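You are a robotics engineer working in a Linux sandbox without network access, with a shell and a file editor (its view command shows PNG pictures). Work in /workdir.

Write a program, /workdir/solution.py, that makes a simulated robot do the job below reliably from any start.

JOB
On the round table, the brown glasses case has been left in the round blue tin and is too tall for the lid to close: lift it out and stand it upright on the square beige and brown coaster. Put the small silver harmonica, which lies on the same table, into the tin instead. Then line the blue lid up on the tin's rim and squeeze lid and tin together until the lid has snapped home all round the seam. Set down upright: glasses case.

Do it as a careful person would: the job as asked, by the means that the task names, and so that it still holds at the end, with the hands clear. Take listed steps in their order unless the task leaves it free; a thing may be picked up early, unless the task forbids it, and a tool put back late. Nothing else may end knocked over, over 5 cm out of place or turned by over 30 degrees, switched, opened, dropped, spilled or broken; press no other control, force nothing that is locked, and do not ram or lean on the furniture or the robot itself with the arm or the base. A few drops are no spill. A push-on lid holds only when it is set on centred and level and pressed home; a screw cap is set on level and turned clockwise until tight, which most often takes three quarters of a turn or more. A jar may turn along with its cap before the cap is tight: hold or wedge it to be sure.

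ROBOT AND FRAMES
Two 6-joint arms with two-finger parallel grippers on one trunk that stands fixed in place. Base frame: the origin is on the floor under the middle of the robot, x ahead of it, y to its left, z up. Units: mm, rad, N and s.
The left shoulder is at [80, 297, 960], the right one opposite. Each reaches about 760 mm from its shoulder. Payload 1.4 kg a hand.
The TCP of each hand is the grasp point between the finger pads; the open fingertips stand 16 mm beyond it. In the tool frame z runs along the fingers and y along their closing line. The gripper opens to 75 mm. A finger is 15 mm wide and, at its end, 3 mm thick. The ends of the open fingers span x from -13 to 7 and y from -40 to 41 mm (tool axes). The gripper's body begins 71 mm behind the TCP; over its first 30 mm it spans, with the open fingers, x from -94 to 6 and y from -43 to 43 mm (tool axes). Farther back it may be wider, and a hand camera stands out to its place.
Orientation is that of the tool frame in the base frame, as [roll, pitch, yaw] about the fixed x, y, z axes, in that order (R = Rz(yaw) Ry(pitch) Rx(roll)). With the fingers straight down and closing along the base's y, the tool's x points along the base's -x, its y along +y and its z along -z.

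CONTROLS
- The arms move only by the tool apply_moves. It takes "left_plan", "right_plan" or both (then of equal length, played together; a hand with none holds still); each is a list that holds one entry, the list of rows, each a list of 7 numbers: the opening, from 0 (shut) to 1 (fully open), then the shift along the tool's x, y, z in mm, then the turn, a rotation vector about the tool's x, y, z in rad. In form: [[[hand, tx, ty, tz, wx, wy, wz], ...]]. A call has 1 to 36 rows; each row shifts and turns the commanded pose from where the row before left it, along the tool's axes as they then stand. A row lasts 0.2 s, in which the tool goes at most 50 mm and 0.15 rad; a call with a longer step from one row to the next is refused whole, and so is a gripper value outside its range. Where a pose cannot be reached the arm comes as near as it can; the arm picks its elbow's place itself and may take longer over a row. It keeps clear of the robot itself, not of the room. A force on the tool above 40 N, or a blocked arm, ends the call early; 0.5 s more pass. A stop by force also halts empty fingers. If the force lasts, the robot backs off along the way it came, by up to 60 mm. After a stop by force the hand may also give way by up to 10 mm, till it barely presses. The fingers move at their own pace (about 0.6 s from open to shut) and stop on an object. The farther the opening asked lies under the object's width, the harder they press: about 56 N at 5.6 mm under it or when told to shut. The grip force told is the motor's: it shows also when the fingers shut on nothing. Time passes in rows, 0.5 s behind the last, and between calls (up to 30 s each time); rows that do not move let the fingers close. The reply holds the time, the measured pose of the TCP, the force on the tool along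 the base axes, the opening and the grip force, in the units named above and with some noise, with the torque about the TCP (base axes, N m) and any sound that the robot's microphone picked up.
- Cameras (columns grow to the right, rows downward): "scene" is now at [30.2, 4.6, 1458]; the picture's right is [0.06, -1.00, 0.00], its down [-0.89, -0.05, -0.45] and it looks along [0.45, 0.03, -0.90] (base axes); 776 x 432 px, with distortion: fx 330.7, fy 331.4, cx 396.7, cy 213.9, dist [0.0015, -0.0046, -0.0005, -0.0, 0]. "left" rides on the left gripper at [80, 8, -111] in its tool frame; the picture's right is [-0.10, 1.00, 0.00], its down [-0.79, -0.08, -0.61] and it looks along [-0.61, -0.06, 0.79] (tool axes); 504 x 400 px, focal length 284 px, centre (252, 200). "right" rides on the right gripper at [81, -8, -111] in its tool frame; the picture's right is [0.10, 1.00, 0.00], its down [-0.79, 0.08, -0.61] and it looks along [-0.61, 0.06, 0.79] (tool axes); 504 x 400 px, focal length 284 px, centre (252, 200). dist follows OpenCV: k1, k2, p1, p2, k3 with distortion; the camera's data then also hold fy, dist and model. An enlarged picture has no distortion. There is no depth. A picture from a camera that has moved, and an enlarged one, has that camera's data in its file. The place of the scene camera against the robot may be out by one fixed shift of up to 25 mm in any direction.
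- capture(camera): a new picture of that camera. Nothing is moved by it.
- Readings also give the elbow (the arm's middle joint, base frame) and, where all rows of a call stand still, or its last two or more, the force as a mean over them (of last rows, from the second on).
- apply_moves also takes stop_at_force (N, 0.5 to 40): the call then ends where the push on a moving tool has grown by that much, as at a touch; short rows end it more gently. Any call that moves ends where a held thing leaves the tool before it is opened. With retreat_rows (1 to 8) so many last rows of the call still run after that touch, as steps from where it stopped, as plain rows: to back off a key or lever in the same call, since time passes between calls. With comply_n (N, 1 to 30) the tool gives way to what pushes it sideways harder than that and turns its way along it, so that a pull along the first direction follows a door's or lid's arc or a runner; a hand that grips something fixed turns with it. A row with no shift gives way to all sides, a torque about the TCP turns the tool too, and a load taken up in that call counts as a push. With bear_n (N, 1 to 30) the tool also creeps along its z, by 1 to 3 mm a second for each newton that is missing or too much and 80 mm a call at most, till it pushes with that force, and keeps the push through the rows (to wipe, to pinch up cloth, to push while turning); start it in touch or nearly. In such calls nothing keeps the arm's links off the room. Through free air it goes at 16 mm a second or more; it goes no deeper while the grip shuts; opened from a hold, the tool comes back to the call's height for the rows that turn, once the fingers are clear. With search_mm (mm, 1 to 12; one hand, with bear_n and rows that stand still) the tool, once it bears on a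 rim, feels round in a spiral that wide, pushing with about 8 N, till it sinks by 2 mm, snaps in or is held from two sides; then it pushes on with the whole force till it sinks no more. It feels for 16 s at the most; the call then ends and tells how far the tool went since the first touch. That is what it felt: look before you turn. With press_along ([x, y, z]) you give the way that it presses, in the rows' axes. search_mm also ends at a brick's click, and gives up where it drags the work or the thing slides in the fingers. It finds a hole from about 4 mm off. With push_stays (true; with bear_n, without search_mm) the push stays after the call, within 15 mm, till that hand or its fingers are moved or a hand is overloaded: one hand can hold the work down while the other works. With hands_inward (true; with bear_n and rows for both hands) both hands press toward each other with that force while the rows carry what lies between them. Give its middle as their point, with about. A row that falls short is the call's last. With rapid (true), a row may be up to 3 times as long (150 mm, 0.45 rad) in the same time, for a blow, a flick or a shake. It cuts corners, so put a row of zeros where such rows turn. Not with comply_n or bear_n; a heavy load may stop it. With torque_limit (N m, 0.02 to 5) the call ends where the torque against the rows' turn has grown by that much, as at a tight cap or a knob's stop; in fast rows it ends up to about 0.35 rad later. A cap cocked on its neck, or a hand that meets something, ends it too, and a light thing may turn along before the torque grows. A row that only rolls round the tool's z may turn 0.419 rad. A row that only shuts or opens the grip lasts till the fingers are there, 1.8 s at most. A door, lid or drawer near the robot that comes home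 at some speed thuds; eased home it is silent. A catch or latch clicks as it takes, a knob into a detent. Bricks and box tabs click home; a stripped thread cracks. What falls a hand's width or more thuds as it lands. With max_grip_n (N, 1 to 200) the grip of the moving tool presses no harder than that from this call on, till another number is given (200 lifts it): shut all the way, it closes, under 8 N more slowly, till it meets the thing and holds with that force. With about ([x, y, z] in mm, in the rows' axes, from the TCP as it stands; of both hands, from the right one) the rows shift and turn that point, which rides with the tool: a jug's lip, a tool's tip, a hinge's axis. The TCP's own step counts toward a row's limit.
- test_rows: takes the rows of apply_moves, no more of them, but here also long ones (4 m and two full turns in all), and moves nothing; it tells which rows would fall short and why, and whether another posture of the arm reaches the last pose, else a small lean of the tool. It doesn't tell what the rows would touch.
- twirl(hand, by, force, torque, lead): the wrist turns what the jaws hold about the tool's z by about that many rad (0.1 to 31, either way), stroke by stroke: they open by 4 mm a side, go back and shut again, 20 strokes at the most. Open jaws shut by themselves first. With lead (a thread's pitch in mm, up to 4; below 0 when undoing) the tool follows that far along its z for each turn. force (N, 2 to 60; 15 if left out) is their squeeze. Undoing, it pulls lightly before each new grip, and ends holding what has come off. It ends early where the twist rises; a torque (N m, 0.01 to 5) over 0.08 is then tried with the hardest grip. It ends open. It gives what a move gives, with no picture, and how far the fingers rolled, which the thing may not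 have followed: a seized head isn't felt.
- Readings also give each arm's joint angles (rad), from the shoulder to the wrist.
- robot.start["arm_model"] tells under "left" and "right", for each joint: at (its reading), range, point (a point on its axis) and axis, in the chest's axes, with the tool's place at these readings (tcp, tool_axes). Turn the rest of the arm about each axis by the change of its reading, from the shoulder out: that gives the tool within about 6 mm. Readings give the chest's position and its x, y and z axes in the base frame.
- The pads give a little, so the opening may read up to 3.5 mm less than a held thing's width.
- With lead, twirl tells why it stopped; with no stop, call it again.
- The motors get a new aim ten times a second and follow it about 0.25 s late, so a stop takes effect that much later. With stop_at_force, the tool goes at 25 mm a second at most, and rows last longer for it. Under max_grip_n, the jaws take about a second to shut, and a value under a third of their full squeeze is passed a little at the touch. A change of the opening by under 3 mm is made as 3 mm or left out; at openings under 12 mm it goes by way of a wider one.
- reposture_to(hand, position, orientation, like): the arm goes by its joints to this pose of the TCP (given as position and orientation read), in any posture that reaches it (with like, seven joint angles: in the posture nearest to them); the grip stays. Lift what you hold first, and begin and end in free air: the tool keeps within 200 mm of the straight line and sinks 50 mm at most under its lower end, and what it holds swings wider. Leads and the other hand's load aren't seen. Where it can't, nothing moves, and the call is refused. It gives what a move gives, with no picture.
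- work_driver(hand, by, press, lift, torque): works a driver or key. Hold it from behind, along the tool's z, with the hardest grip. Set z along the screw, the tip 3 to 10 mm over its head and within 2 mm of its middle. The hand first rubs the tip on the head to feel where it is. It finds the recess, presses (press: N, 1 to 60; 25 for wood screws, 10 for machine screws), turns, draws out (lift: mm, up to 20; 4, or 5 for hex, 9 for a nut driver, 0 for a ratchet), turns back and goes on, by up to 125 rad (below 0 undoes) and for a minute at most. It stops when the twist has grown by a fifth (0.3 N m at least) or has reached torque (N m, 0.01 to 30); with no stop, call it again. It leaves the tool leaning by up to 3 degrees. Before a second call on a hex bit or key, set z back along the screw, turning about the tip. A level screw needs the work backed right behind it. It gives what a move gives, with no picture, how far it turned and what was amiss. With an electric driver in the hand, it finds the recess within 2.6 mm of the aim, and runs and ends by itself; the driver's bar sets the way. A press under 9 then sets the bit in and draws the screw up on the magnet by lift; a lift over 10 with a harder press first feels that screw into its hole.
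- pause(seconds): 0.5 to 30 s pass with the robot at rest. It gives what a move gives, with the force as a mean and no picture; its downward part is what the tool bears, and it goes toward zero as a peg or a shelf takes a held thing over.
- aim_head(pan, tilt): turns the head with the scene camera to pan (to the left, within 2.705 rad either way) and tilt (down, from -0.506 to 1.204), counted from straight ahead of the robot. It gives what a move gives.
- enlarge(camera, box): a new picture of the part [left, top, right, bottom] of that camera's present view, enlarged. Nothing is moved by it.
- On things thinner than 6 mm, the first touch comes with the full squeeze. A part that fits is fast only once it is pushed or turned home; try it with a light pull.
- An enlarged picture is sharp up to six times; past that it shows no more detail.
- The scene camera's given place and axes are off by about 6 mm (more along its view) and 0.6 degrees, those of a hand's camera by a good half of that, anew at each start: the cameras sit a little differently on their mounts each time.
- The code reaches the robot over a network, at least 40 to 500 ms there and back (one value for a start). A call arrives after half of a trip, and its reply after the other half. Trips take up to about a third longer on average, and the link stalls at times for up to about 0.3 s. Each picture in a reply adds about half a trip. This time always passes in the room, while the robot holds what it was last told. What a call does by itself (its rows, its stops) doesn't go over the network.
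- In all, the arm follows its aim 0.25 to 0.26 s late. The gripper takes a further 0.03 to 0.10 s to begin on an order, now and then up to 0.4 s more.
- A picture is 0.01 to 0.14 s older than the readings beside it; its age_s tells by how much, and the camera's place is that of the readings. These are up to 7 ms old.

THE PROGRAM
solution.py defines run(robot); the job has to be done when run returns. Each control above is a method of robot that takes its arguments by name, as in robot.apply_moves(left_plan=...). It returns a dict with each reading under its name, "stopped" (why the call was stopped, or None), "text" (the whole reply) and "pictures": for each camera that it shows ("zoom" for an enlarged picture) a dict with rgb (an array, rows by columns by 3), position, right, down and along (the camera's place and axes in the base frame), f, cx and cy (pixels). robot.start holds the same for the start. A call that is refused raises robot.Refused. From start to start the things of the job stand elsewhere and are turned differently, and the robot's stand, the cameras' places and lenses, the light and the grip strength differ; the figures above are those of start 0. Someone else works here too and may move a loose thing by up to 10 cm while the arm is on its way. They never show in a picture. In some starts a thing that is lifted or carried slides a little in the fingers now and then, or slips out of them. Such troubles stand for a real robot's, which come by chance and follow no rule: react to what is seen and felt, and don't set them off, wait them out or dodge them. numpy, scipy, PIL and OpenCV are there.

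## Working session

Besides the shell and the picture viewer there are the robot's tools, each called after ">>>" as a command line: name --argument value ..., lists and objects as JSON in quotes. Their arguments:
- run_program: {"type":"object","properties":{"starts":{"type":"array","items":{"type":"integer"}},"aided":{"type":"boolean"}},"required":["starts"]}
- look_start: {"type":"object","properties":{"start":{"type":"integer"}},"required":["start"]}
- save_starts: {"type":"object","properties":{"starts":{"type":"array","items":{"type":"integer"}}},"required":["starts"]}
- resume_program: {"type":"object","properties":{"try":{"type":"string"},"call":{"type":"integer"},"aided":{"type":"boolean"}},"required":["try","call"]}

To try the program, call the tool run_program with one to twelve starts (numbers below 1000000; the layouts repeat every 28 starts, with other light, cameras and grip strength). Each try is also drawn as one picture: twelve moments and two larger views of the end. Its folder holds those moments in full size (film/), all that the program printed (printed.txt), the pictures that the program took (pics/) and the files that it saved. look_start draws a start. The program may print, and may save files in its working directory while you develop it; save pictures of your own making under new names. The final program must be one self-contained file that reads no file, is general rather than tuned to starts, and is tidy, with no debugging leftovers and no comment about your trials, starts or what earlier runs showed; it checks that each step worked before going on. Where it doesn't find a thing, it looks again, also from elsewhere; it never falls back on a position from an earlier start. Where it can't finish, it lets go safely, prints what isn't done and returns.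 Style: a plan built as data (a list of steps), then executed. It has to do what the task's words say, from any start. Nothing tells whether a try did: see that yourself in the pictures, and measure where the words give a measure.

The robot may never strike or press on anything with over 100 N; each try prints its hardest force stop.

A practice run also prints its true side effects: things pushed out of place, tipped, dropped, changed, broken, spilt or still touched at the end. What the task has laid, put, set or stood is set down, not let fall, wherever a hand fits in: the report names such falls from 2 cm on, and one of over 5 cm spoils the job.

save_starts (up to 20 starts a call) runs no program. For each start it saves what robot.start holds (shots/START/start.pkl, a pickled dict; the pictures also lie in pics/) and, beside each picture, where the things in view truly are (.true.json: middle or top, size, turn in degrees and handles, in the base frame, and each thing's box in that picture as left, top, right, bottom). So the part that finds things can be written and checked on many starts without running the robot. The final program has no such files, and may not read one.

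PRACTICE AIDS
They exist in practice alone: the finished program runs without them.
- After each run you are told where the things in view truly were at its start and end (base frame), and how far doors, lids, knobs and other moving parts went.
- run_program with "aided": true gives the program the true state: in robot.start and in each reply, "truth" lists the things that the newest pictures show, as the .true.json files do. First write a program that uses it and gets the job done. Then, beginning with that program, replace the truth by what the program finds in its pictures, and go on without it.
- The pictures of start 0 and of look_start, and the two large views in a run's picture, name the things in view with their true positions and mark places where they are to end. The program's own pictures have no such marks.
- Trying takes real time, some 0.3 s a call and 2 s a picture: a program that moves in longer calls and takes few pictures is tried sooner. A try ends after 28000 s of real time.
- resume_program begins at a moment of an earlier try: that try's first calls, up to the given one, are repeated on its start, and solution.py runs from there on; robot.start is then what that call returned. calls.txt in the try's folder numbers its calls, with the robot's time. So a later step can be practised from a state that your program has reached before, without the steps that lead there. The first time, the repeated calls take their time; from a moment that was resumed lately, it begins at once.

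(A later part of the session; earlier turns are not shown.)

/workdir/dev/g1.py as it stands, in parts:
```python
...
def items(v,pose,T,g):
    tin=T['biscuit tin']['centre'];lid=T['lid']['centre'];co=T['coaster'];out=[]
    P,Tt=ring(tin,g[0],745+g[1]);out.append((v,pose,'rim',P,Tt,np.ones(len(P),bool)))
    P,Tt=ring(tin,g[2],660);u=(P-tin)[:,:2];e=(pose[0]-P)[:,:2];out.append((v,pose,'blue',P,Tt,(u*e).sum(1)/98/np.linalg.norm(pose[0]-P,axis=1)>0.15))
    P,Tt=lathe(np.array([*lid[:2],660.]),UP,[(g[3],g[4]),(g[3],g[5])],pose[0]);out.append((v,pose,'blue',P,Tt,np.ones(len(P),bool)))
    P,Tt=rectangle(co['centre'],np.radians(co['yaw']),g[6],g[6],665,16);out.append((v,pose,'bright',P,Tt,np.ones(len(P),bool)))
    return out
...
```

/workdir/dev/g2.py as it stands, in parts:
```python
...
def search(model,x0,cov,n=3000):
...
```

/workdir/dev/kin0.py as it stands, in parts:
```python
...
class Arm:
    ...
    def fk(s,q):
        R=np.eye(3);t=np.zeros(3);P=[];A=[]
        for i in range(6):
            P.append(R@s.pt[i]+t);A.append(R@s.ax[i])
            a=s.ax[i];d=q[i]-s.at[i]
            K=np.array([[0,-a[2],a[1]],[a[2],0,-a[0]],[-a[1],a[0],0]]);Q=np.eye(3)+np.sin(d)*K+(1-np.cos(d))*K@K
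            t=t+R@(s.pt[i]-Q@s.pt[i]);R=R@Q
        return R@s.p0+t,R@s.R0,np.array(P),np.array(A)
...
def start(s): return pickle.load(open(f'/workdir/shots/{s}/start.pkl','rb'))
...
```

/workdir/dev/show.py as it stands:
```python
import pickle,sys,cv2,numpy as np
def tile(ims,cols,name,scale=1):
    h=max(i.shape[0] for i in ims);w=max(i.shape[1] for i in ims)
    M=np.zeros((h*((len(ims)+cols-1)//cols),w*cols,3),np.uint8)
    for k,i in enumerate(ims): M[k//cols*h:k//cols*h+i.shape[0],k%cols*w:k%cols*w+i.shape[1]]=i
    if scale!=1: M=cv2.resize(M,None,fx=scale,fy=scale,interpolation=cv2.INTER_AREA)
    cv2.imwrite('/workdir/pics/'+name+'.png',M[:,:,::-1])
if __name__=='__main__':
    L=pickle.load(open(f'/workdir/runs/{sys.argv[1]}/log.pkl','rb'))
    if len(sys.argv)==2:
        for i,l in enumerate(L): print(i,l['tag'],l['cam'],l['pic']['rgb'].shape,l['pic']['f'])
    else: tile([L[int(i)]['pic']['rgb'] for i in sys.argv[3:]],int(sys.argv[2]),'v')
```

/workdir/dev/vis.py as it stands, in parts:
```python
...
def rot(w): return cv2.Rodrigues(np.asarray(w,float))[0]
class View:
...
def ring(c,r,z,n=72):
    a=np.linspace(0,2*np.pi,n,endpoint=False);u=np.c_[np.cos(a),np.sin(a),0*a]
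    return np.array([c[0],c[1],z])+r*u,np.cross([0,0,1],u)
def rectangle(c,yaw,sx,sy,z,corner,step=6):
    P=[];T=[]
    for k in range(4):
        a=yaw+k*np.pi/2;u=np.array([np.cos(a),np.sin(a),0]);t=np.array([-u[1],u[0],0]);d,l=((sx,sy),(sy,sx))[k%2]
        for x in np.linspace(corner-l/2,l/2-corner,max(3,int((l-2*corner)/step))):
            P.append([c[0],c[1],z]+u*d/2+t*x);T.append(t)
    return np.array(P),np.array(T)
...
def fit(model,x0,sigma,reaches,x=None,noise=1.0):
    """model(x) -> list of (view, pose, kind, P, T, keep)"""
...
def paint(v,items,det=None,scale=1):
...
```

View /workdir/pics/v.png

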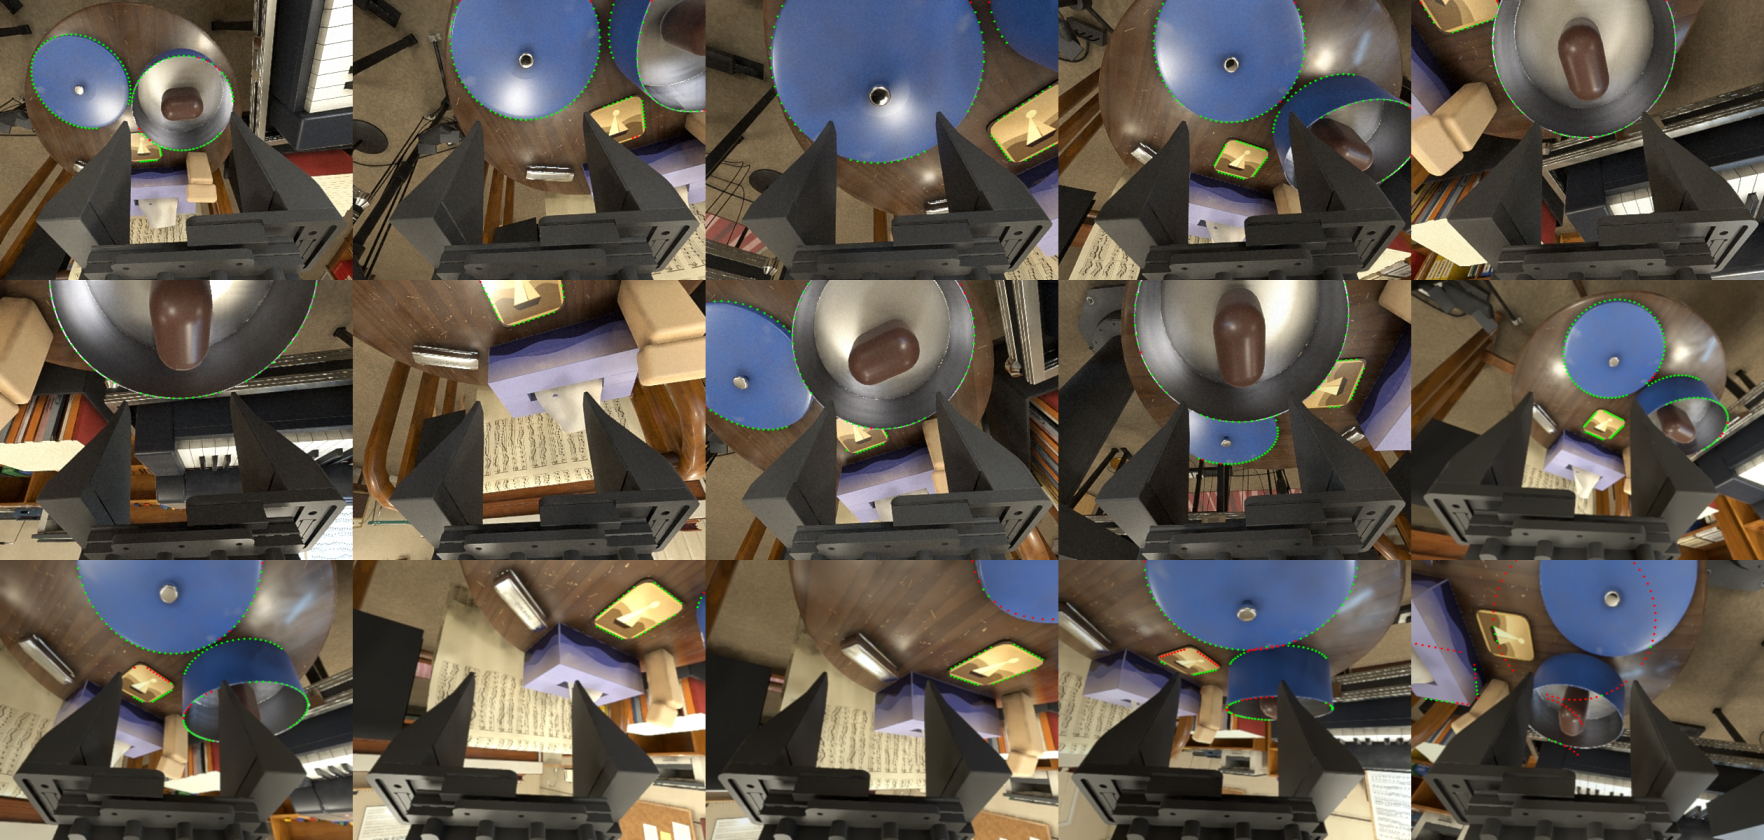

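View /workdir/pics/v1.png

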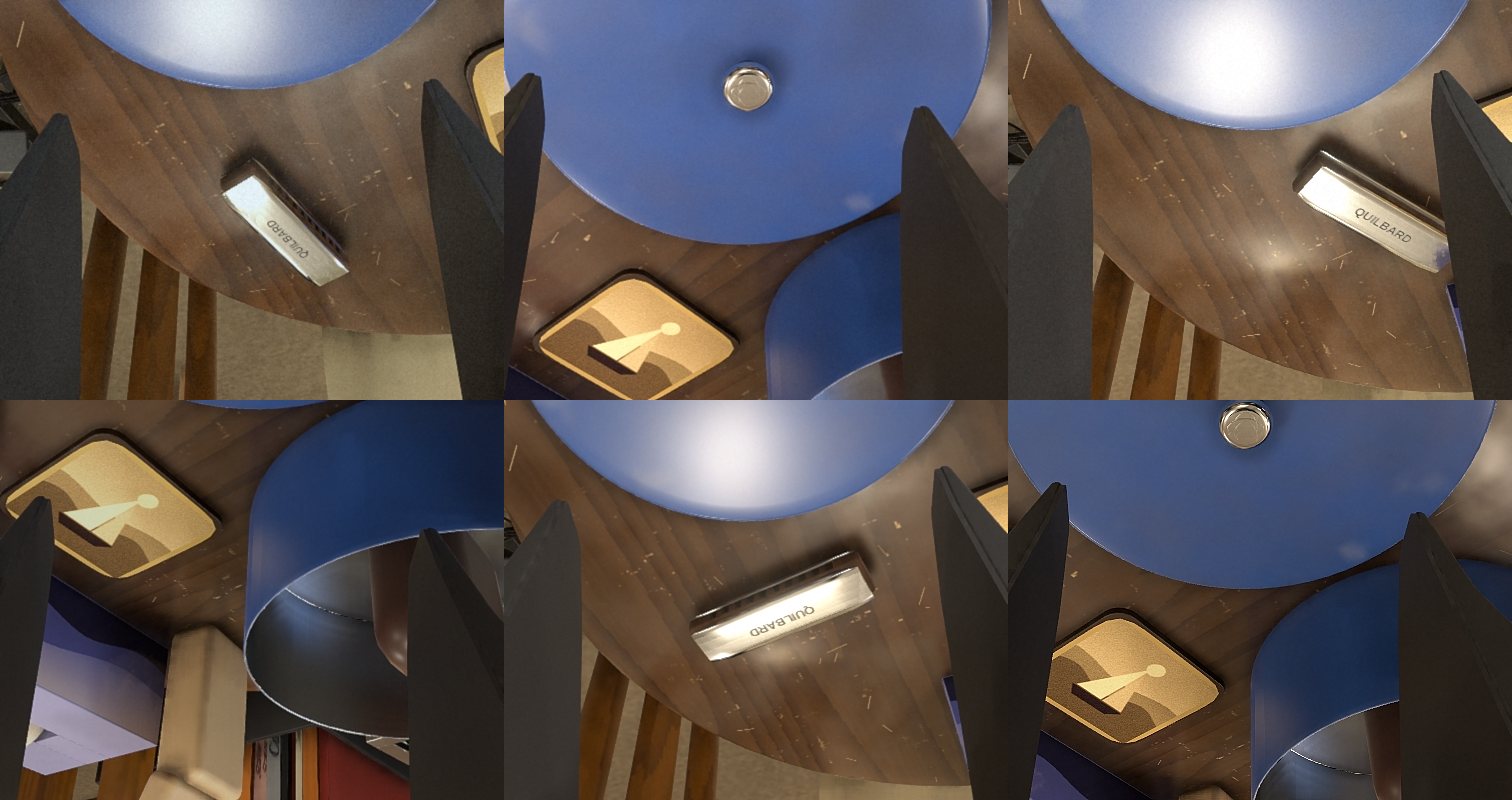

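```bash
cd /workdir/dev && cat > g3.py <<'E'
import pickle
from kin0 import *
np.set_printoptions(precision=1,suppress=True,linewidth=190,sign=' ',floatmode='fixed')
data=pickle.load(open('poses.pkl','rb'))
for run in ('005_start0','005_start5','005_start1','005_start12'):
  st=start(int(run[9:]))
  for h in ('left','right'):
    a=Arm(st,h)
    for d in data:
        if d['run']!=run or d['hand']!=h: continue
        q=np.array(d['r'][h+'_joint angles'])[a.k];p,R,P,A=a.fk(q);tcp=np.array(d['r'][h+'_position'])
        J=np.vstack([np.cross(A,tcp-P).T,A.T]);Ji=np.linalg.inv(J)
        if np.sqrt(np.diag(d['cov']))[:3].max()>3: continue
        print(run[4:],d['tag'],'q',np.degrees(q).round(),'dq',np.degrees(Ji@d['x']),'tool',R.T@d['x'][:3],np.degrees(R.T@d['x'][3:]))
E
python3 g3.py
```

```text
start0 left0 q [  7.0  27.0  71.0  87.0  89.0   7.0] dq [ 1.8 -1.3  1.8 -3.0  2.8  1.1] tool [-5.0 -3.5  2.3] [-2.6 -2.8  0.7]
start0 left1 q [ 35.0  68.0  27.0  84.0  89.0  15.0] dq [ 1.6 -4.5  8.7 -6.9  3.1  0.9] tool [-4.3 -6.6  2.1] [-2.3 -3.3  0.7]
start0 left2 q [36.0 70.0 47.0 63.0 90.0 -3.0] dq [ 1.9  2.4 -4.0  1.1  4.1  2.0] tool [-7.8 -5.1  3.7] [-4.1 -0.3 -0.0]
start0 left3 q [ 32.0  59.0  47.0  76.0  90.0  61.0] dq [ 1.5 -0.9  2.2 -3.0  3.1  1.1] tool [ 1.2 -5.8  5.1] [-0.1 -3.6  0.4]
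start0 left4 q [  3.0  38.0  81.0  61.0  90.0  83.0] dq [ 0.4 -0.7  1.1 -1.8  2.0  0.0] tool [-3.0 -2.3  1.3] [ 1.2 -2.2  0.4]
start0 left5 q [  14.0   44.0   81.0   61.0  114.0  105.0] dq [ 1.0 -1.1  1.7 -2.0  2.6  1.3] tool [-0.8 -2.9 -1.6] [ 2.2 -2.2 -1.0]
start0 left7 q [ 11.0  51.0  61.0  69.0  90.0 -10.0] dq [ 1.7 -1.6  3.0 -3.6  2.8  1.0] tool [-4.6 -4.8  1.8] [-3.1 -1.7  0.7]
start0 left8 q [ 12.0  40.0  84.0  55.0  81.0 -78.0] dq [ 1.8 -2.1  3.5 -3.9  2.7  1.1] tool [-5.6 -0.7  0.1] [-2.6  2.2  1.1]
start0 right0 q [ 35.0  50.0  41.0  79.0  90.0   2.0] dq [ -2.1  10.9 -14.7  12.4  -1.0  -0.9] tool [ 10.6 -14.9  19.7] [-0.4  8.5  1.2]
start0 right1 q [40.0 50.0 68.0 56.0 89.0 -4.0] dq [-1.2  5.9 -8.6  8.4  0.8  0.3] tool [  5.1 -11.2   6.5] [ 0.5  5.6  1.6]
start0 right2 q [24.0 57.0 59.0 34.0 89.0 -1.0] dq [ -0.8   8.5 -14.7  12.3  -1.1  -0.1] tool [ 5.2 -5.0 14.3] [-0.8  6.1  0.7]
start0 right4 q [ 33.0  38.0 104.0   8.0  76.0 -22.0] dq [-1.7  4.5 -6.2  7.9 -1.4 -0.3] tool [15.0 -7.6  9.1] [-2.6  5.1  2.7]
start0 right5 q [ 43.0  61.0  41.0  77.0  90.0 -57.0] dq [-1.1  6.0 -8.4  8.6  0.4  0.1] tool [ 16.3   6.0  10.7] [-5.0  3.7  1.2]
start5 left0 q [  5.0  28.0  70.0  87.0  90.0   4.0] dq [ 1.3  1.2 -1.5  0.5  2.1  2.5] tool [-3.9 -3.5  1.0] [-2.2  0.1 -1.3]
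start5 left1 q [ 30.0  56.0  51.0  73.0  89.0  10.0] dq [ 1.0 -0.6  1.9 -1.4  2.6  1.9] tool [ 1.8 -1.1  3.9] [-2.5 -0.5 -0.9]
start5 left2 q [32.0 62.0 64.0 54.0 90.0 -7.0] dq [ 1.1  3.1 -4.8  3.4  3.3  2.9] tool [-2.3 -0.9  3.8] [-3.0  2.1 -1.8]
start5 left3 q [ 27.0  50.0  63.0  68.0  90.0  56.0] dq [ 0.8  2.3 -3.2  1.7  2.2  2.1] tool [-2.0 -4.3  5.2] [-1.9 -1.3 -1.3]
start5 left4 q [-4.0 39.0 80.0 61.0 90.0 76.0] dq [ 0.3  1.9 -2.8  1.9  1.2  1.5] tool [-2.4 -4.1  2.7] [-1.3 -0.9 -1.3]
start5 left5 q [   7.0   41.0   86.0   56.0  114.0   98.0] dq [ 0.4  0.8 -1.2  0.4  1.8  0.5] tool [-1.7 -4.3  0.8] [ 0.4 -1.8 -0.1]
start5 left7 q [  4.0  49.0  65.0  67.0  90.0 -16.0] dq [ 1.4  1.2 -1.5  0.8  2.1  2.4] tool [-3.1 -5.1  1.8] [-1.9  1.1 -1.0]
start5 left8 q [  5.0  39.0  86.0  55.0  80.0 -85.0] dq [ 1.3 -0.2  0.7 -0.4  2.3  2.4] tool [-2.2 -3.9  1.5] [ 0.2  2.3 -1.1]
start5 right0 q [ 38.0  49.0  41.0  88.0  90.0   7.0] dq [ 0.6 -3.0  4.9 -4.7  0.3  4.8] tool [-4.1  7.5 -0.5] [-0.1 -2.8  4.2]
start5 right1 q [44.0 65.0 38.0 62.0 89.0 -1.0] dq [  0.8  -7.7  14.8 -10.1   0.8   5.2] tool [ 1.5  8.8 -2.0] [ 0.6 -3.0  4.5]
start5 right4 q [ 39.0  42.0  96.0   9.0  79.0 -17.0] dq [ 0.8 -3.2  6.2 -6.3  1.3  4.8] tool [ 0.8  8.2 -5.8] [ 1.8 -2.8  3.5]
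start1 left0 q [  9.0  29.0  70.0  87.0  89.0   9.0] dq [-0.1  2.6 -3.4  1.8 -0.1  0.8] tool [-6.4 -1.5  0.0] [ 0.0  0.9 -1.0]
start1 left1 q [ 33.0  43.0  75.0  63.0  89.0  13.0] dq [-0.3  0.7 -0.8  0.8  0.3  0.3] tool [-0.5  3.0  1.6] [-0.5  0.6 -0.7]
start1 left2 q [35.0 53.0 80.0 46.0 90.0 -4.0] dq [-0.1  3.7 -6.2  5.3  1.1  1.3] tool [-3.8  2.9  2.2] [-0.9  2.8 -1.4]
start1 left3 q [ 30.0  39.0  83.0  60.0  90.0  59.0] dq [-0.7  2.4 -3.4  2.7 -0.0  0.2] tool [-5.7 -0.7  2.1] [-1.5  0.9 -0.9]
start1 left4 q [-4.0 28.0 98.0 55.0 90.0 76.0] dq [-0.9  2.3 -3.4  2.8 -0.9 -0.1] tool [-3.8 -3.8 -0.7] [-1.5  1.3 -0.7]
start1 left5 q [   7.0   31.0  102.0   49.0  114.0   98.0] dq [-1.1  1.3 -2.2  1.7 -0.8 -1.3] tool [-3.9 -2.9  1.6] [-1.2  0.6  0.6]
start1 left7 q [  5.0  37.0  85.0  59.0  90.0 -16.0] dq [ 0.5  1.9 -2.9  1.8 -0.2  1.1] tool [-5.7 -3.0  0.4] [ 0.4  0.8 -0.6]
start1 left8 q [  6.0  28.0 102.0  48.0  81.0 -84.0] dq [ 0.6  0.4 -0.6  0.7 -0.3  1.2] tool [-4.2 -1.7  1.1] [ 0.7 -0.2 -0.8]
start1 right0 q [ 43.0  51.0  41.0  88.0  90.0   8.0] dq [ 0.9  1.4 -0.6 -1.6  1.1 -0.7] tool [-7.5  4.4  9.1] [ 1.0 -1.0 -1.7]
start1 right1 q [ 48.0  52.0  62.0  50.0  90.0   3.0] dq [ 0.6  1.0  0.0 -2.0  1.0 -0.8] tool [-3.4  2.5  9.0] [ 0.8 -1.0 -1.4]
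start1 right2 q [36.0 58.0 58.0 36.0 90.0 -0.0] dq [ 0.5  1.4 -1.7 -0.3  0.6 -1.6] tool [-3.5  1.9  6.0] [ 0.4 -0.5 -2.0]
start1 right3 q [36.0 64.0 61.0 24.0 90.0 -0.0] dq [ 1.2 -0.6  2.5 -3.8  2.2 -1.3] tool [-1.9  4.9  3.9] [ 1.5 -2.0 -2.3]
start1 right4 q [ 43.0  36.0 107.0   4.0  80.0 -14.0] dq [ 0.9  1.0  0.5 -2.8  1.2 -0.9] tool [-0.9  1.6  8.2] [ 1.0 -0.9 -1.9]
start1 right5 q [ 51.0  62.0  39.0  79.0  90.0 -49.0] dq [ 0.6 -2.2  6.8 -6.0  0.6 -0.9] tool [-3.7 -0.7 11.6] [ 1.5 -0.5 -1.5]
start12 left0 q [  8.0  26.0  71.0  87.0  89.0   8.0] dq [ 0.1  2.8 -3.0  0.8 -0.2  0.4] tool [-9.2 -2.5  3.7] [ 0.1  0.6 -0.4]
start12 left1 q [ 35.0  67.0  30.0  83.0  89.0  15.0] dq [-0.4  2.1 -2.7  1.0  0.2 -0.3] tool [-2.9  3.5  6.3] [-0.3  0.3 -0.1]
start12 left2 q [37.0 71.0 45.0 63.0 90.0 -3.0] dq [-0.5  5.5 -9.3  5.4  0.2  0.3] tool [-4.8  4.6  6.5] [-0.1  1.6 -0.8]
start12 left3 q [ 32.0  57.0  50.0  74.0  90.0  61.0] dq [-0.9  3.7 -5.2  2.9  0.1 -0.4] tool [-8.6 -0.4  6.8] [-1.2  0.6 -0.5]
start12 left4 q [  4.0  39.0  79.0  62.0  90.0  83.0] dq [-1.7  2.8 -3.4  2.3 -1.0 -1.1] tool [-9.7 -3.1  4.3] [-1.5  1.2 -0.5]
start12 left5 q [  13.0   43.0   82.0   60.0  114.0  105.0] dq [-1.6  1.0 -1.4  0.6 -0.3 -1.8] tool [-8.6 -3.2  5.9] [-0.9  0.2  0.4]
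start12 left7 q [ 11.0  52.0  59.0  70.0  90.0 -10.0] dq [ 0.1  3.4 -5.1  2.5 -0.3  0.5] tool [-7.4 -0.9  4.4] [ 0.4  0.8 -0.4]
start12 left8 q [ 12.0  39.0  85.0  54.0  81.0 -79.0] dq [ 1.0  1.5 -1.6  1.4  0.1  1.2] tool [-6.6 -1.7  4.8] [ 1.3  0.3 -0.4]
start12 right0 q [ 35.0  52.0  40.0  82.0  90.0   1.0] dq [ -0.9   7.2 -12.4   9.9  -0.1  -2.0] tool [ 4.5 -8.3  2.0] [ 0.1  4.8 -1.1]
start12 right1 q [41.0 51.0 66.0 54.0 89.0 -4.0] dq [-0.7  3.5 -6.2  7.0  0.4 -1.7] tool [ 6.5 -8.1 -0.1] [ 0.2  4.4 -0.9]
start12 right2 q [27.0 49.0 72.0 29.0 89.0 -1.0] dq [-0.3  2.0 -4.0  6.1  0.2 -1.6] tool [ 8.9 -4.3 -0.1] [ 0.3  4.1 -1.4]
start12 right3 q [27.0 57.0 74.0 18.0 90.0 -0.0] dq [-0.2  1.5 -3.2  5.4  0.4 -1.6] tool [ 9.2 -4.0 -0.0] [ 0.4  3.8 -1.4]
start12 right4 q [ 33.0  38.0 103.0   8.0  76.0 -22.0] dq [-1.2  2.0 -2.8  5.3 -0.3 -2.2] tool [13.5 -6.2  1.6] [-1.2  3.8 -0.1]
start12 right5 q [ 43.0  60.0  42.0  77.0  89.0 -57.0] dq [-1.1  4.7 -8.6  7.9  0.5 -2.2] tool [12.8 -1.3 -0.3] [-3.1  2.7 -1.1]
```

```bash
cd /workdir/dev && cat > g4.py <<'E'
import pickle,glob
from vis import *
from show import tile
np.set_printoptions(precision=2,suppress=True,linewidth=170)
Ls=[pickle.load(open(f,'rb')) for f in sorted(glob.glob('../runs/005_*/log.pkl'))]
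V=[]
for L in Ls:
    for l in L:
        if 'tips' in l['tag']:
            h=l['cam'];v=View(l['pic']);p=np.array(l['r'][h+'_position']);R=Rot.from_euler('xyz',l['r'][h+'_orientation']).as_matrix()
            v.C=R.T@(v.C-p);v.R=R.T@v.R;v.hand=h;V.append(v)
for h in ('left','right'):
    print(h,np.mean([v.C for v in V if v.hand==h],0),np.std([v.C for v in V if v.hand==h],0));print(Rot.from_matrix([v.R for v in V if v.hand==h]).mean().as_matrix().round(4).tolist())
v=V[0]
def back(u,w,ax,val):
    d=v.R@[(u-v.c[0])/v.f,(w-v.c[1])/v.f,1];return v.C+d*(val-v.C[ax])/d[ax]
for u,w in ((65,114),(79,150),(81,260),(82,390)): print(back(u,w,1,-37.5))
for u,w in ((424,82),(421,118),(440,260),(458,390)): print(back(u,w,1,37.5))
for u,w in ((52,114),(0,195),(436,80),(503,157)): print(back(u,w,0,6))
E
python3 g4.py; python3 - <<'E'
import pickle
L=pickle.load(open('/workdir/runs/005_start19/log.pkl','rb'))
for l in L: print(l['tag'],l['r']['time_s'],l['T']['harmonica']['centre'],end=' | ')
E
```

```text
left [  80.6     7.74 -110.29] [0.38 0.37 0.41]
[[-0.098, -0.787, -0.6091], [0.9952, -0.0774, -0.0601], [0.0001, -0.6121, 0.7908]]
right [  81.36   -7.73 -110.16] [1.49 0.35 0.44]
[[0.0974, -0.7879, -0.608], [0.9952, 0.0767, 0.0601], [-0.0007, -0.611, 0.7916]]
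[  7.33 -37.5   15.69]
[ -3.47 -37.5   17.56]
[-19.91 -37.5   -1.25]
[-37.25 -37.5  -22.52]
[11.14 37.5   9.57]
[ 2.43 37.5   9.99]
[-15.77  37.5  -13.19]
[-30.41  37.5  -32.7 ]
[  6.   -41.35  18.43]
[  6.   -44.94  -9.65]
[ 6.   42.24 18.73]
[  6.    47.68 -10.27]
scene 4.7 [566.0, 60.0, 670.0] | table 4.7 [566.0, 60.0, 670.0] | lid 4.7 [566.0, 60.0, 670.0] | tin 4.7 [566.0, 60.0, 670.0] | harm 4.7 [566.0, 60.0, 670.0] | coaster 4.7 [566.0, 60.0, 670.0] | left0 8.5 [566.0, 60.0, 670.0] | left1 10.6 [566.0, 60.0, 670.0] | lefttips 10.6 [566.0, 60.0, 670.0] | left2 12.4 [566.0, 60.0, 670.0] | left3 15.6 [566.0, 60.0, 670.0] | left4 18.1 [566.0, 60.0, 670.0] | left5 19.9 [566.0, 60.0, 670.0] | left6 24.1 [566.0, 60.0, 670.0] | left7 25.8 [566.0, 60.0, 670.0] | left8 29.0 [566.0, 60.0, 670.0] | right0 36.3 [566.0, 60.0, 670.0] | right1 38.0 [566.0, 60.0, 670.0] | righttips 38.0 [566.0, 60.0, 670.0] | right2 40.0 [566.0, 60.0, 670.0] | right3 41.4 [570.0, 7.0, 670.0] | right4 43.1 [570.0, 3.0, 670.0] | right5 45.7 [570.0, 3.0, 670.0] | 
```

```bash
cd /workdir/dev && cat > g5.py <<'E'
import pickle,glob
from vis import *
from show import tile
from g2 import search
np.set_printoptions(precision=2,suppress=True,linewidth=170)
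M={}
for h in ('left','right'):
    Cs=[];Rs=[]
    for s in range(28):
        st=pickle.load(open(f'../shots/{s}/start.pkl','rb'));v=View(st['pictures'][h]);p=np.array(st[h+'_position']);R=Rot.from_euler('xyz',st[h+'_orientation']).as_matrix()
        Cs.append(R.T@(v.C-p));Rs.append(R.T@v.R)
    M[h]=(np.mean(Cs,0),Rot.from_matrix(Rs).mean().as_matrix());print(h,M[h][0],np.std(Cs,0),np.degrees(np.std([Rot.from_matrix(r@M[h][1].T).as_rotvec() for r in Rs],0)))
Ls=[pickle.load(open(f,'rb')) for f in sorted(glob.glob('../runs/005_*/log.pkl'))]
V=[]
for L in Ls:
    for l in L:
        if 'tips' in l['tag']:
            h=l['cam'];v=View(l['pic']);v.C,v.R=M[h];v.hand=h;V.append(v)
def seg(a,b,n):
    a=np.array(a,float);b=np.array(b,float);s=np.linspace(0.15,0.85,n)[:,None];return a+s*(b-a),np.tile((b-a)/np.linalg.norm(b-a),(n,1))
def fingers(v,t,g):
    out=[]
    A=[g[0],37.5,g[1]];B=[g[2],37.5,g[3]];C=[g[4],37.5,-15];E=[g[0],g[5],g[1]];F=[g[0],g[6],-8]
    for s in (1,-1):
        P,T=map(np.vstack,zip(seg(C,B,12),seg(B,A,6),seg(A,E,4),seg(E,F,10)))
        P=P*[1,s,1];T=T*[1,s,1]*s
        out.append((v,(v.C+t,v.R),'any',P,T,np.ones(len(P),bool)))
    return out
g=np.array([7,16,-2,15,-24,41,46.5]);ts=[]
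for v in V:
    m=lambda t:fingers(v,t,g)
    best=max((fit(m,np.zeros(3),[3]*3,[6,4,3],x) for x in search(m,np.zeros(3),np.eye(3)*6)),key=lambda r:sum(a for a,b in r[2]));ts.append(best[0])
n=len(V)
m=lambda x:sum([fingers(v,x[7+3*i:10+3*i],x[:7]) for i,v in enumerate(V)],[])
x,cov,cnt,det=fit(m,np.r_[g,np.zeros(3*n)],[5,.01,5,5,5,3,3]+[2]*(3*n),[6,4,3,3,2],np.r_[g,np.ravel(ts)])
print(x[:7],np.sqrt(np.diag(cov))[:7]);t=x[7:].reshape(-1,3);print(t.T,t[::2].mean(0),t[1::2].mean(0),t.std(0),cnt)
tile([paint(v,m(x),det) for v in V[:6]],3,'v')
E
python3 g5.py
```

```text
left [  80.42    7.92 -110.41] [0.44 0.36 0.26] [0.07 0.06 0.05]
right [  80.49   -7.92 -110.09] [0.98 0.91 0.25] [0.06 0.06 0.05]
[  6.28  16.    -5.72  15.73 -29.79  40.29  44.65] [0.47 0.01 0.51 0.24 0.51 0.06 0.07]
[[-1.09 -5.15 -2.38 -1.26 -5.45  1.73  2.62  3.07 -1.02  0.62  0.22  0.16 -0.06  2.17  0.24  4.8  -0.41  2.85]
 [-0.49  4.74 -1.12  1.87 -1.02  2.95 -0.67  0.97  5.69  0.21 -3.68  0.82 -2.03  3.06 -0.12 -2.32 -1.68  2.02]
 [ 2.46  7.17  1.11  8.89  4.58 -1.73  2.54 -3.2   6.88  3.02 -1.95  2.77  2.46 -1.69 -3.09 -0.02 -2.98  3.2 ]] [-0.82 -0.57  1.33] [1.   1.59 2.04] [2.6  2.43 3.59] [(27, 32), (29, 32), (32, 32), (24, 25), (30, 32), (31, 32), (27, 32), (24, 28), (31, 32), (30, 32), (30, 32), (30, 31), (29, 32), (29, 32), (32, 32), (20, 32), (29, 32), (24, 25), (32, 32), (27, 32), (31, 32), (31, 32), (28, 32), (28, 31), (30, 32), (31, 32), (17, 32), (29, 30), (29, 32), (31, 32), (28, 32), (29, 32), (31, 32), (30, 32), (29, 32), (14, 30)]
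```

View /workdir/pics/v.png

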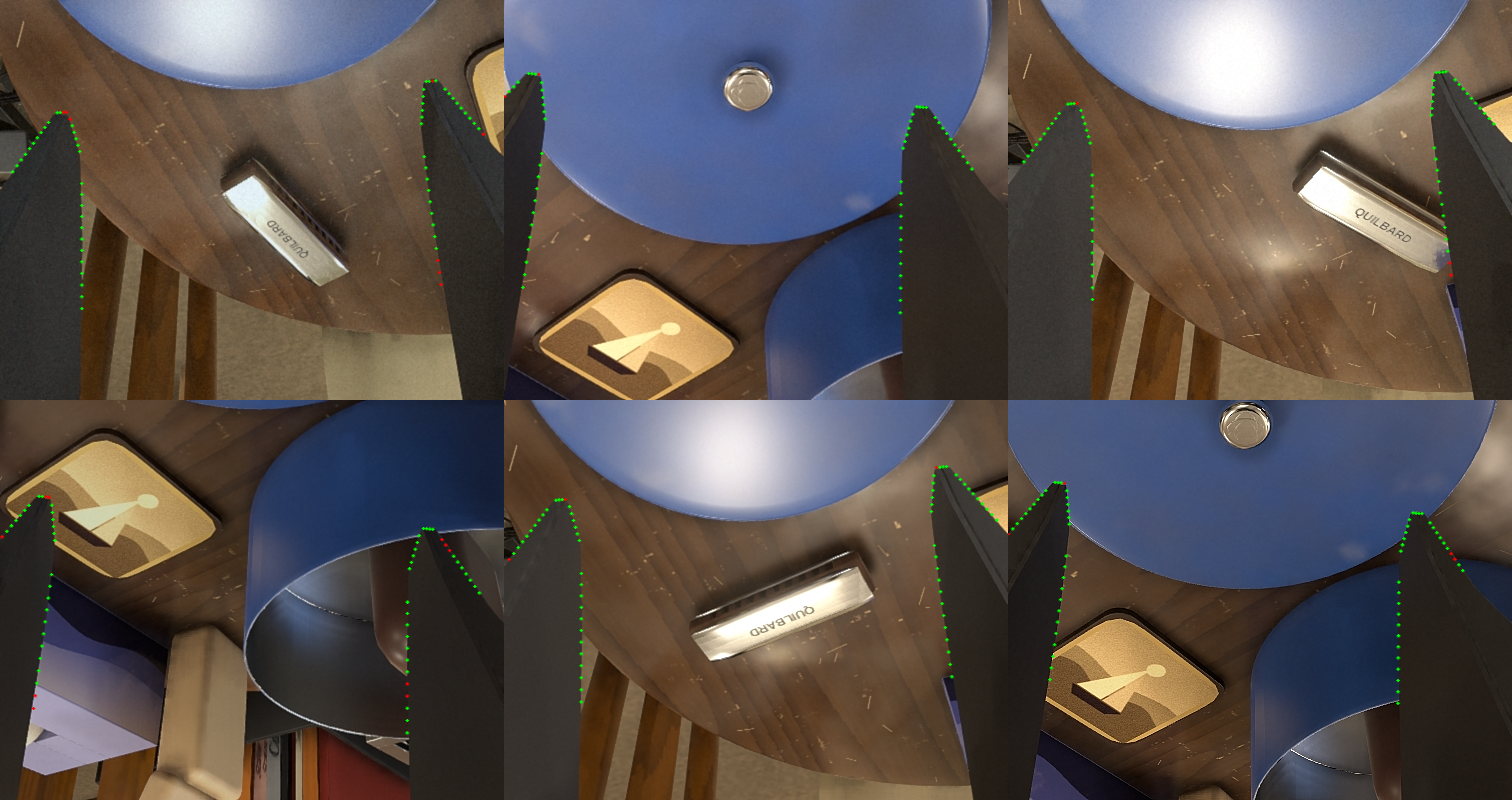

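```bash
cd /workdir/dev
cat > g6.py <<'E'
import pickle,glob
from vis import *
from show import tile
from g1 import items
np.set_printoptions(precision=2,suppress=True,linewidth=170)
g0=np.array([97.3,0,97.2,100.7,1.4,12.7,90.4])
poses={(d['run'],d['tag']):d for d in pickle.load(open('poses.pkl','rb'))}
def sphere(n):
    i=np.arange(n)+.5;z=1-2*i/n;a=i*2.39996;return np.c_[np.sqrt(1-z*z)*np.cos(a),np.sqrt(1-z*z)*np.sin(a),z]
U=sphere(1500)
def hull(c,Q,eye,n=48):
    d=c-eye;d/=np.linalg.norm(d);e1=np.cross(d,[0,1,0.1]);e1/=np.linalg.norm(e1);e2=np.cross(d,e1)
    v=Q-eye;uv=np.c_[v@e1,v@e2]/(v@d)[:,None]*1000
    k=cv2.convexHull(uv.astype(np.float32),returnPoints=False)[:,0];a=np.arctan2(uv[k,1],uv[k,0]);k=k[np.argsort(a)];a=np.sort(a)
    want=np.linspace(-np.pi,np.pi,n,endpoint=False);j=np.searchsorted(a,want);A=k[j-1];B=k[j%len(k)];w=np.c_[np.cos(want),np.sin(want)]
    cr=lambda p:p[:,0]*w[:,1]-p[:,1]*w[:,0];s=(cr(uv[A])/(cr(uv[A])-cr(uv[B])))[:,None]
    T=Q[A]-Q[B];return Q[A]+s*(Q[B]-Q[A]),T/np.linalg.norm(T,axis=1,keepdims=True)
VV=[]
for f in sorted(glob.glob('../runs/005_*/log.pkl'))[:7]:
    L=pickle.load(open(f,'rb'));V=[View(L[i]['pic']) for i in (1,2,3,4,5)];T=L[5]['T']
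    def model(x,VV):
        pose=(V[0].C+x[:3],rot(x[3:6])@V[0].R)
        return sum([items(v,pose,T,g0) for v in VV],[])
    x,_,n,_=fit(lambda x:model(x,V[:1]),np.zeros(6),[15,15,15,.01,.01,.01],[24,16,10,6,4,3])
    x,_,n,_=fit(lambda x:model(x,V),np.zeros(6),[15,15,15,.01,.01,.01],[4,3],x)
    pose=(V[0].C+x[:3],rot(x[3:6])@V[0].R)
    for v,t in zip(V,('table','lid','tin','harm','co')): v.C,v.R=pose;v.T=T;v.tag=t;VV.append(v)
    for l in L:
        if l['tag'] in('left4','left5','left7','left3','left0'):
            d=poses[f[8:-8],l['tag']];v=View(l['pic']);tcp=np.array(l['r']['left_position']);Rw=rot(d['x'][3:]);v.C,v.R=tcp+d['x'][:3]+Rw@(v.C-tcp),Rw@v.R;v.T=T;v.tag=l['tag'];VV.append(v)
def case(v,g):
    t=v.T['glasses case'];c=np.array(t['centre']);Q=np.sign(U)*(g[:3]/2-g[3])+U*g[3];Q[:,2]=np.maximum(Q[:,2]+g[4],-45);Q=Q@rot([0,0,np.radians(t['yaw'])]).T+c
    P,T=hull(c,Q,v.C);return (v,None,'brown',P,T,np.ones(len(P),bool))
S=[v for v in VV if v.tag in('tin','left4','left5','left7')];m=lambda g:[case(v,g) for v in S]
x,cov,n,det=fit(m,[76,44,90,18,0],[3,3,5,5,5],[8,6,4,3,3]);print('case',x,n);ims=[paint(v,m(x),det)[:400,-630:][:,:504] for v in S[:4]]
def harm(v,g):
    t=v.T['harmonica'];P,T=rectangle(t['centre'],np.radians(t['yaw']),g[0],g[1],660+g[2],3,5);return (v,None,'bright',P,T,np.ones(len(P),bool))
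S=[v for v in VV if v.tag in('harm','left3')];m=lambda g:[harm(v,g) for v in S]
x,cov,n,det=fit(m,[96,25,19],[3,3,3],[8,6,4,3,3]);print('harm',x,n);ims+=[paint(v,m(x),det)[:400,-630:][:,:504] for v in S[:2]]
def table(v,g):
    t=v.T['biscuit tin']['centre'];P,T=ring([t[0]+g[0],t[1]+g[1]],g[2],660+g[3],120);return (v,None,'any',P,T,np.ones(len(P),bool))
S=[v for v in VV if v.tag in('table','left0','left3')];m=lambda g:[table(v,g) for v in S]
x,cov,n,det=fit(m,[60,-120,255,0],[20,20,20,5],[20,12,8,6,4,3,3]);print('table',x,n);ims+=[paint(v,m(x),det)[:400,-630:][:,:504] for v in S[:3]]
tile(ims,3,'v')
E
python3 g6.py
```

```text
case [83.11 47.96 93.69 23.03  3.64] [(39, 48), (41, 48), (25, 34), (28, 48), (39, 48), (39, 48), (28, 34), (31, 48), (38, 48), (38, 48), (26, 32), (32, 48), (39, 48), (36, 48), (25, 38), (28, 48), (41, 48), (40, 48), (30, 36), (36, 48), (39, 48), (42, 48), (27, 34), (33, 48), (39, 48), (37, 48), (26, 34), (37, 48)]
harm [98.43 25.57 17.69] [(16, 42), (23, 42), (19, 42), (28, 42), (8, 42), (26, 42), (21, 42), (25, 42), (38, 42), (5, 42), (30, 42), (20, 42), (39, 42), (9, 42)]
table [  79.57 -113.42  262.93   -6.2 ] [(84, 120), (56, 112), (30, 86), (89, 120), (49, 98), (37, 97), (95, 120), (61, 120), (38, 97), (80, 120), (43, 98), (19, 89), (62, 108), (44, 92), (31, 96), (91, 120), (76, 120), (34, 97), (90, 120), (58, 116), (34, 96)]
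```

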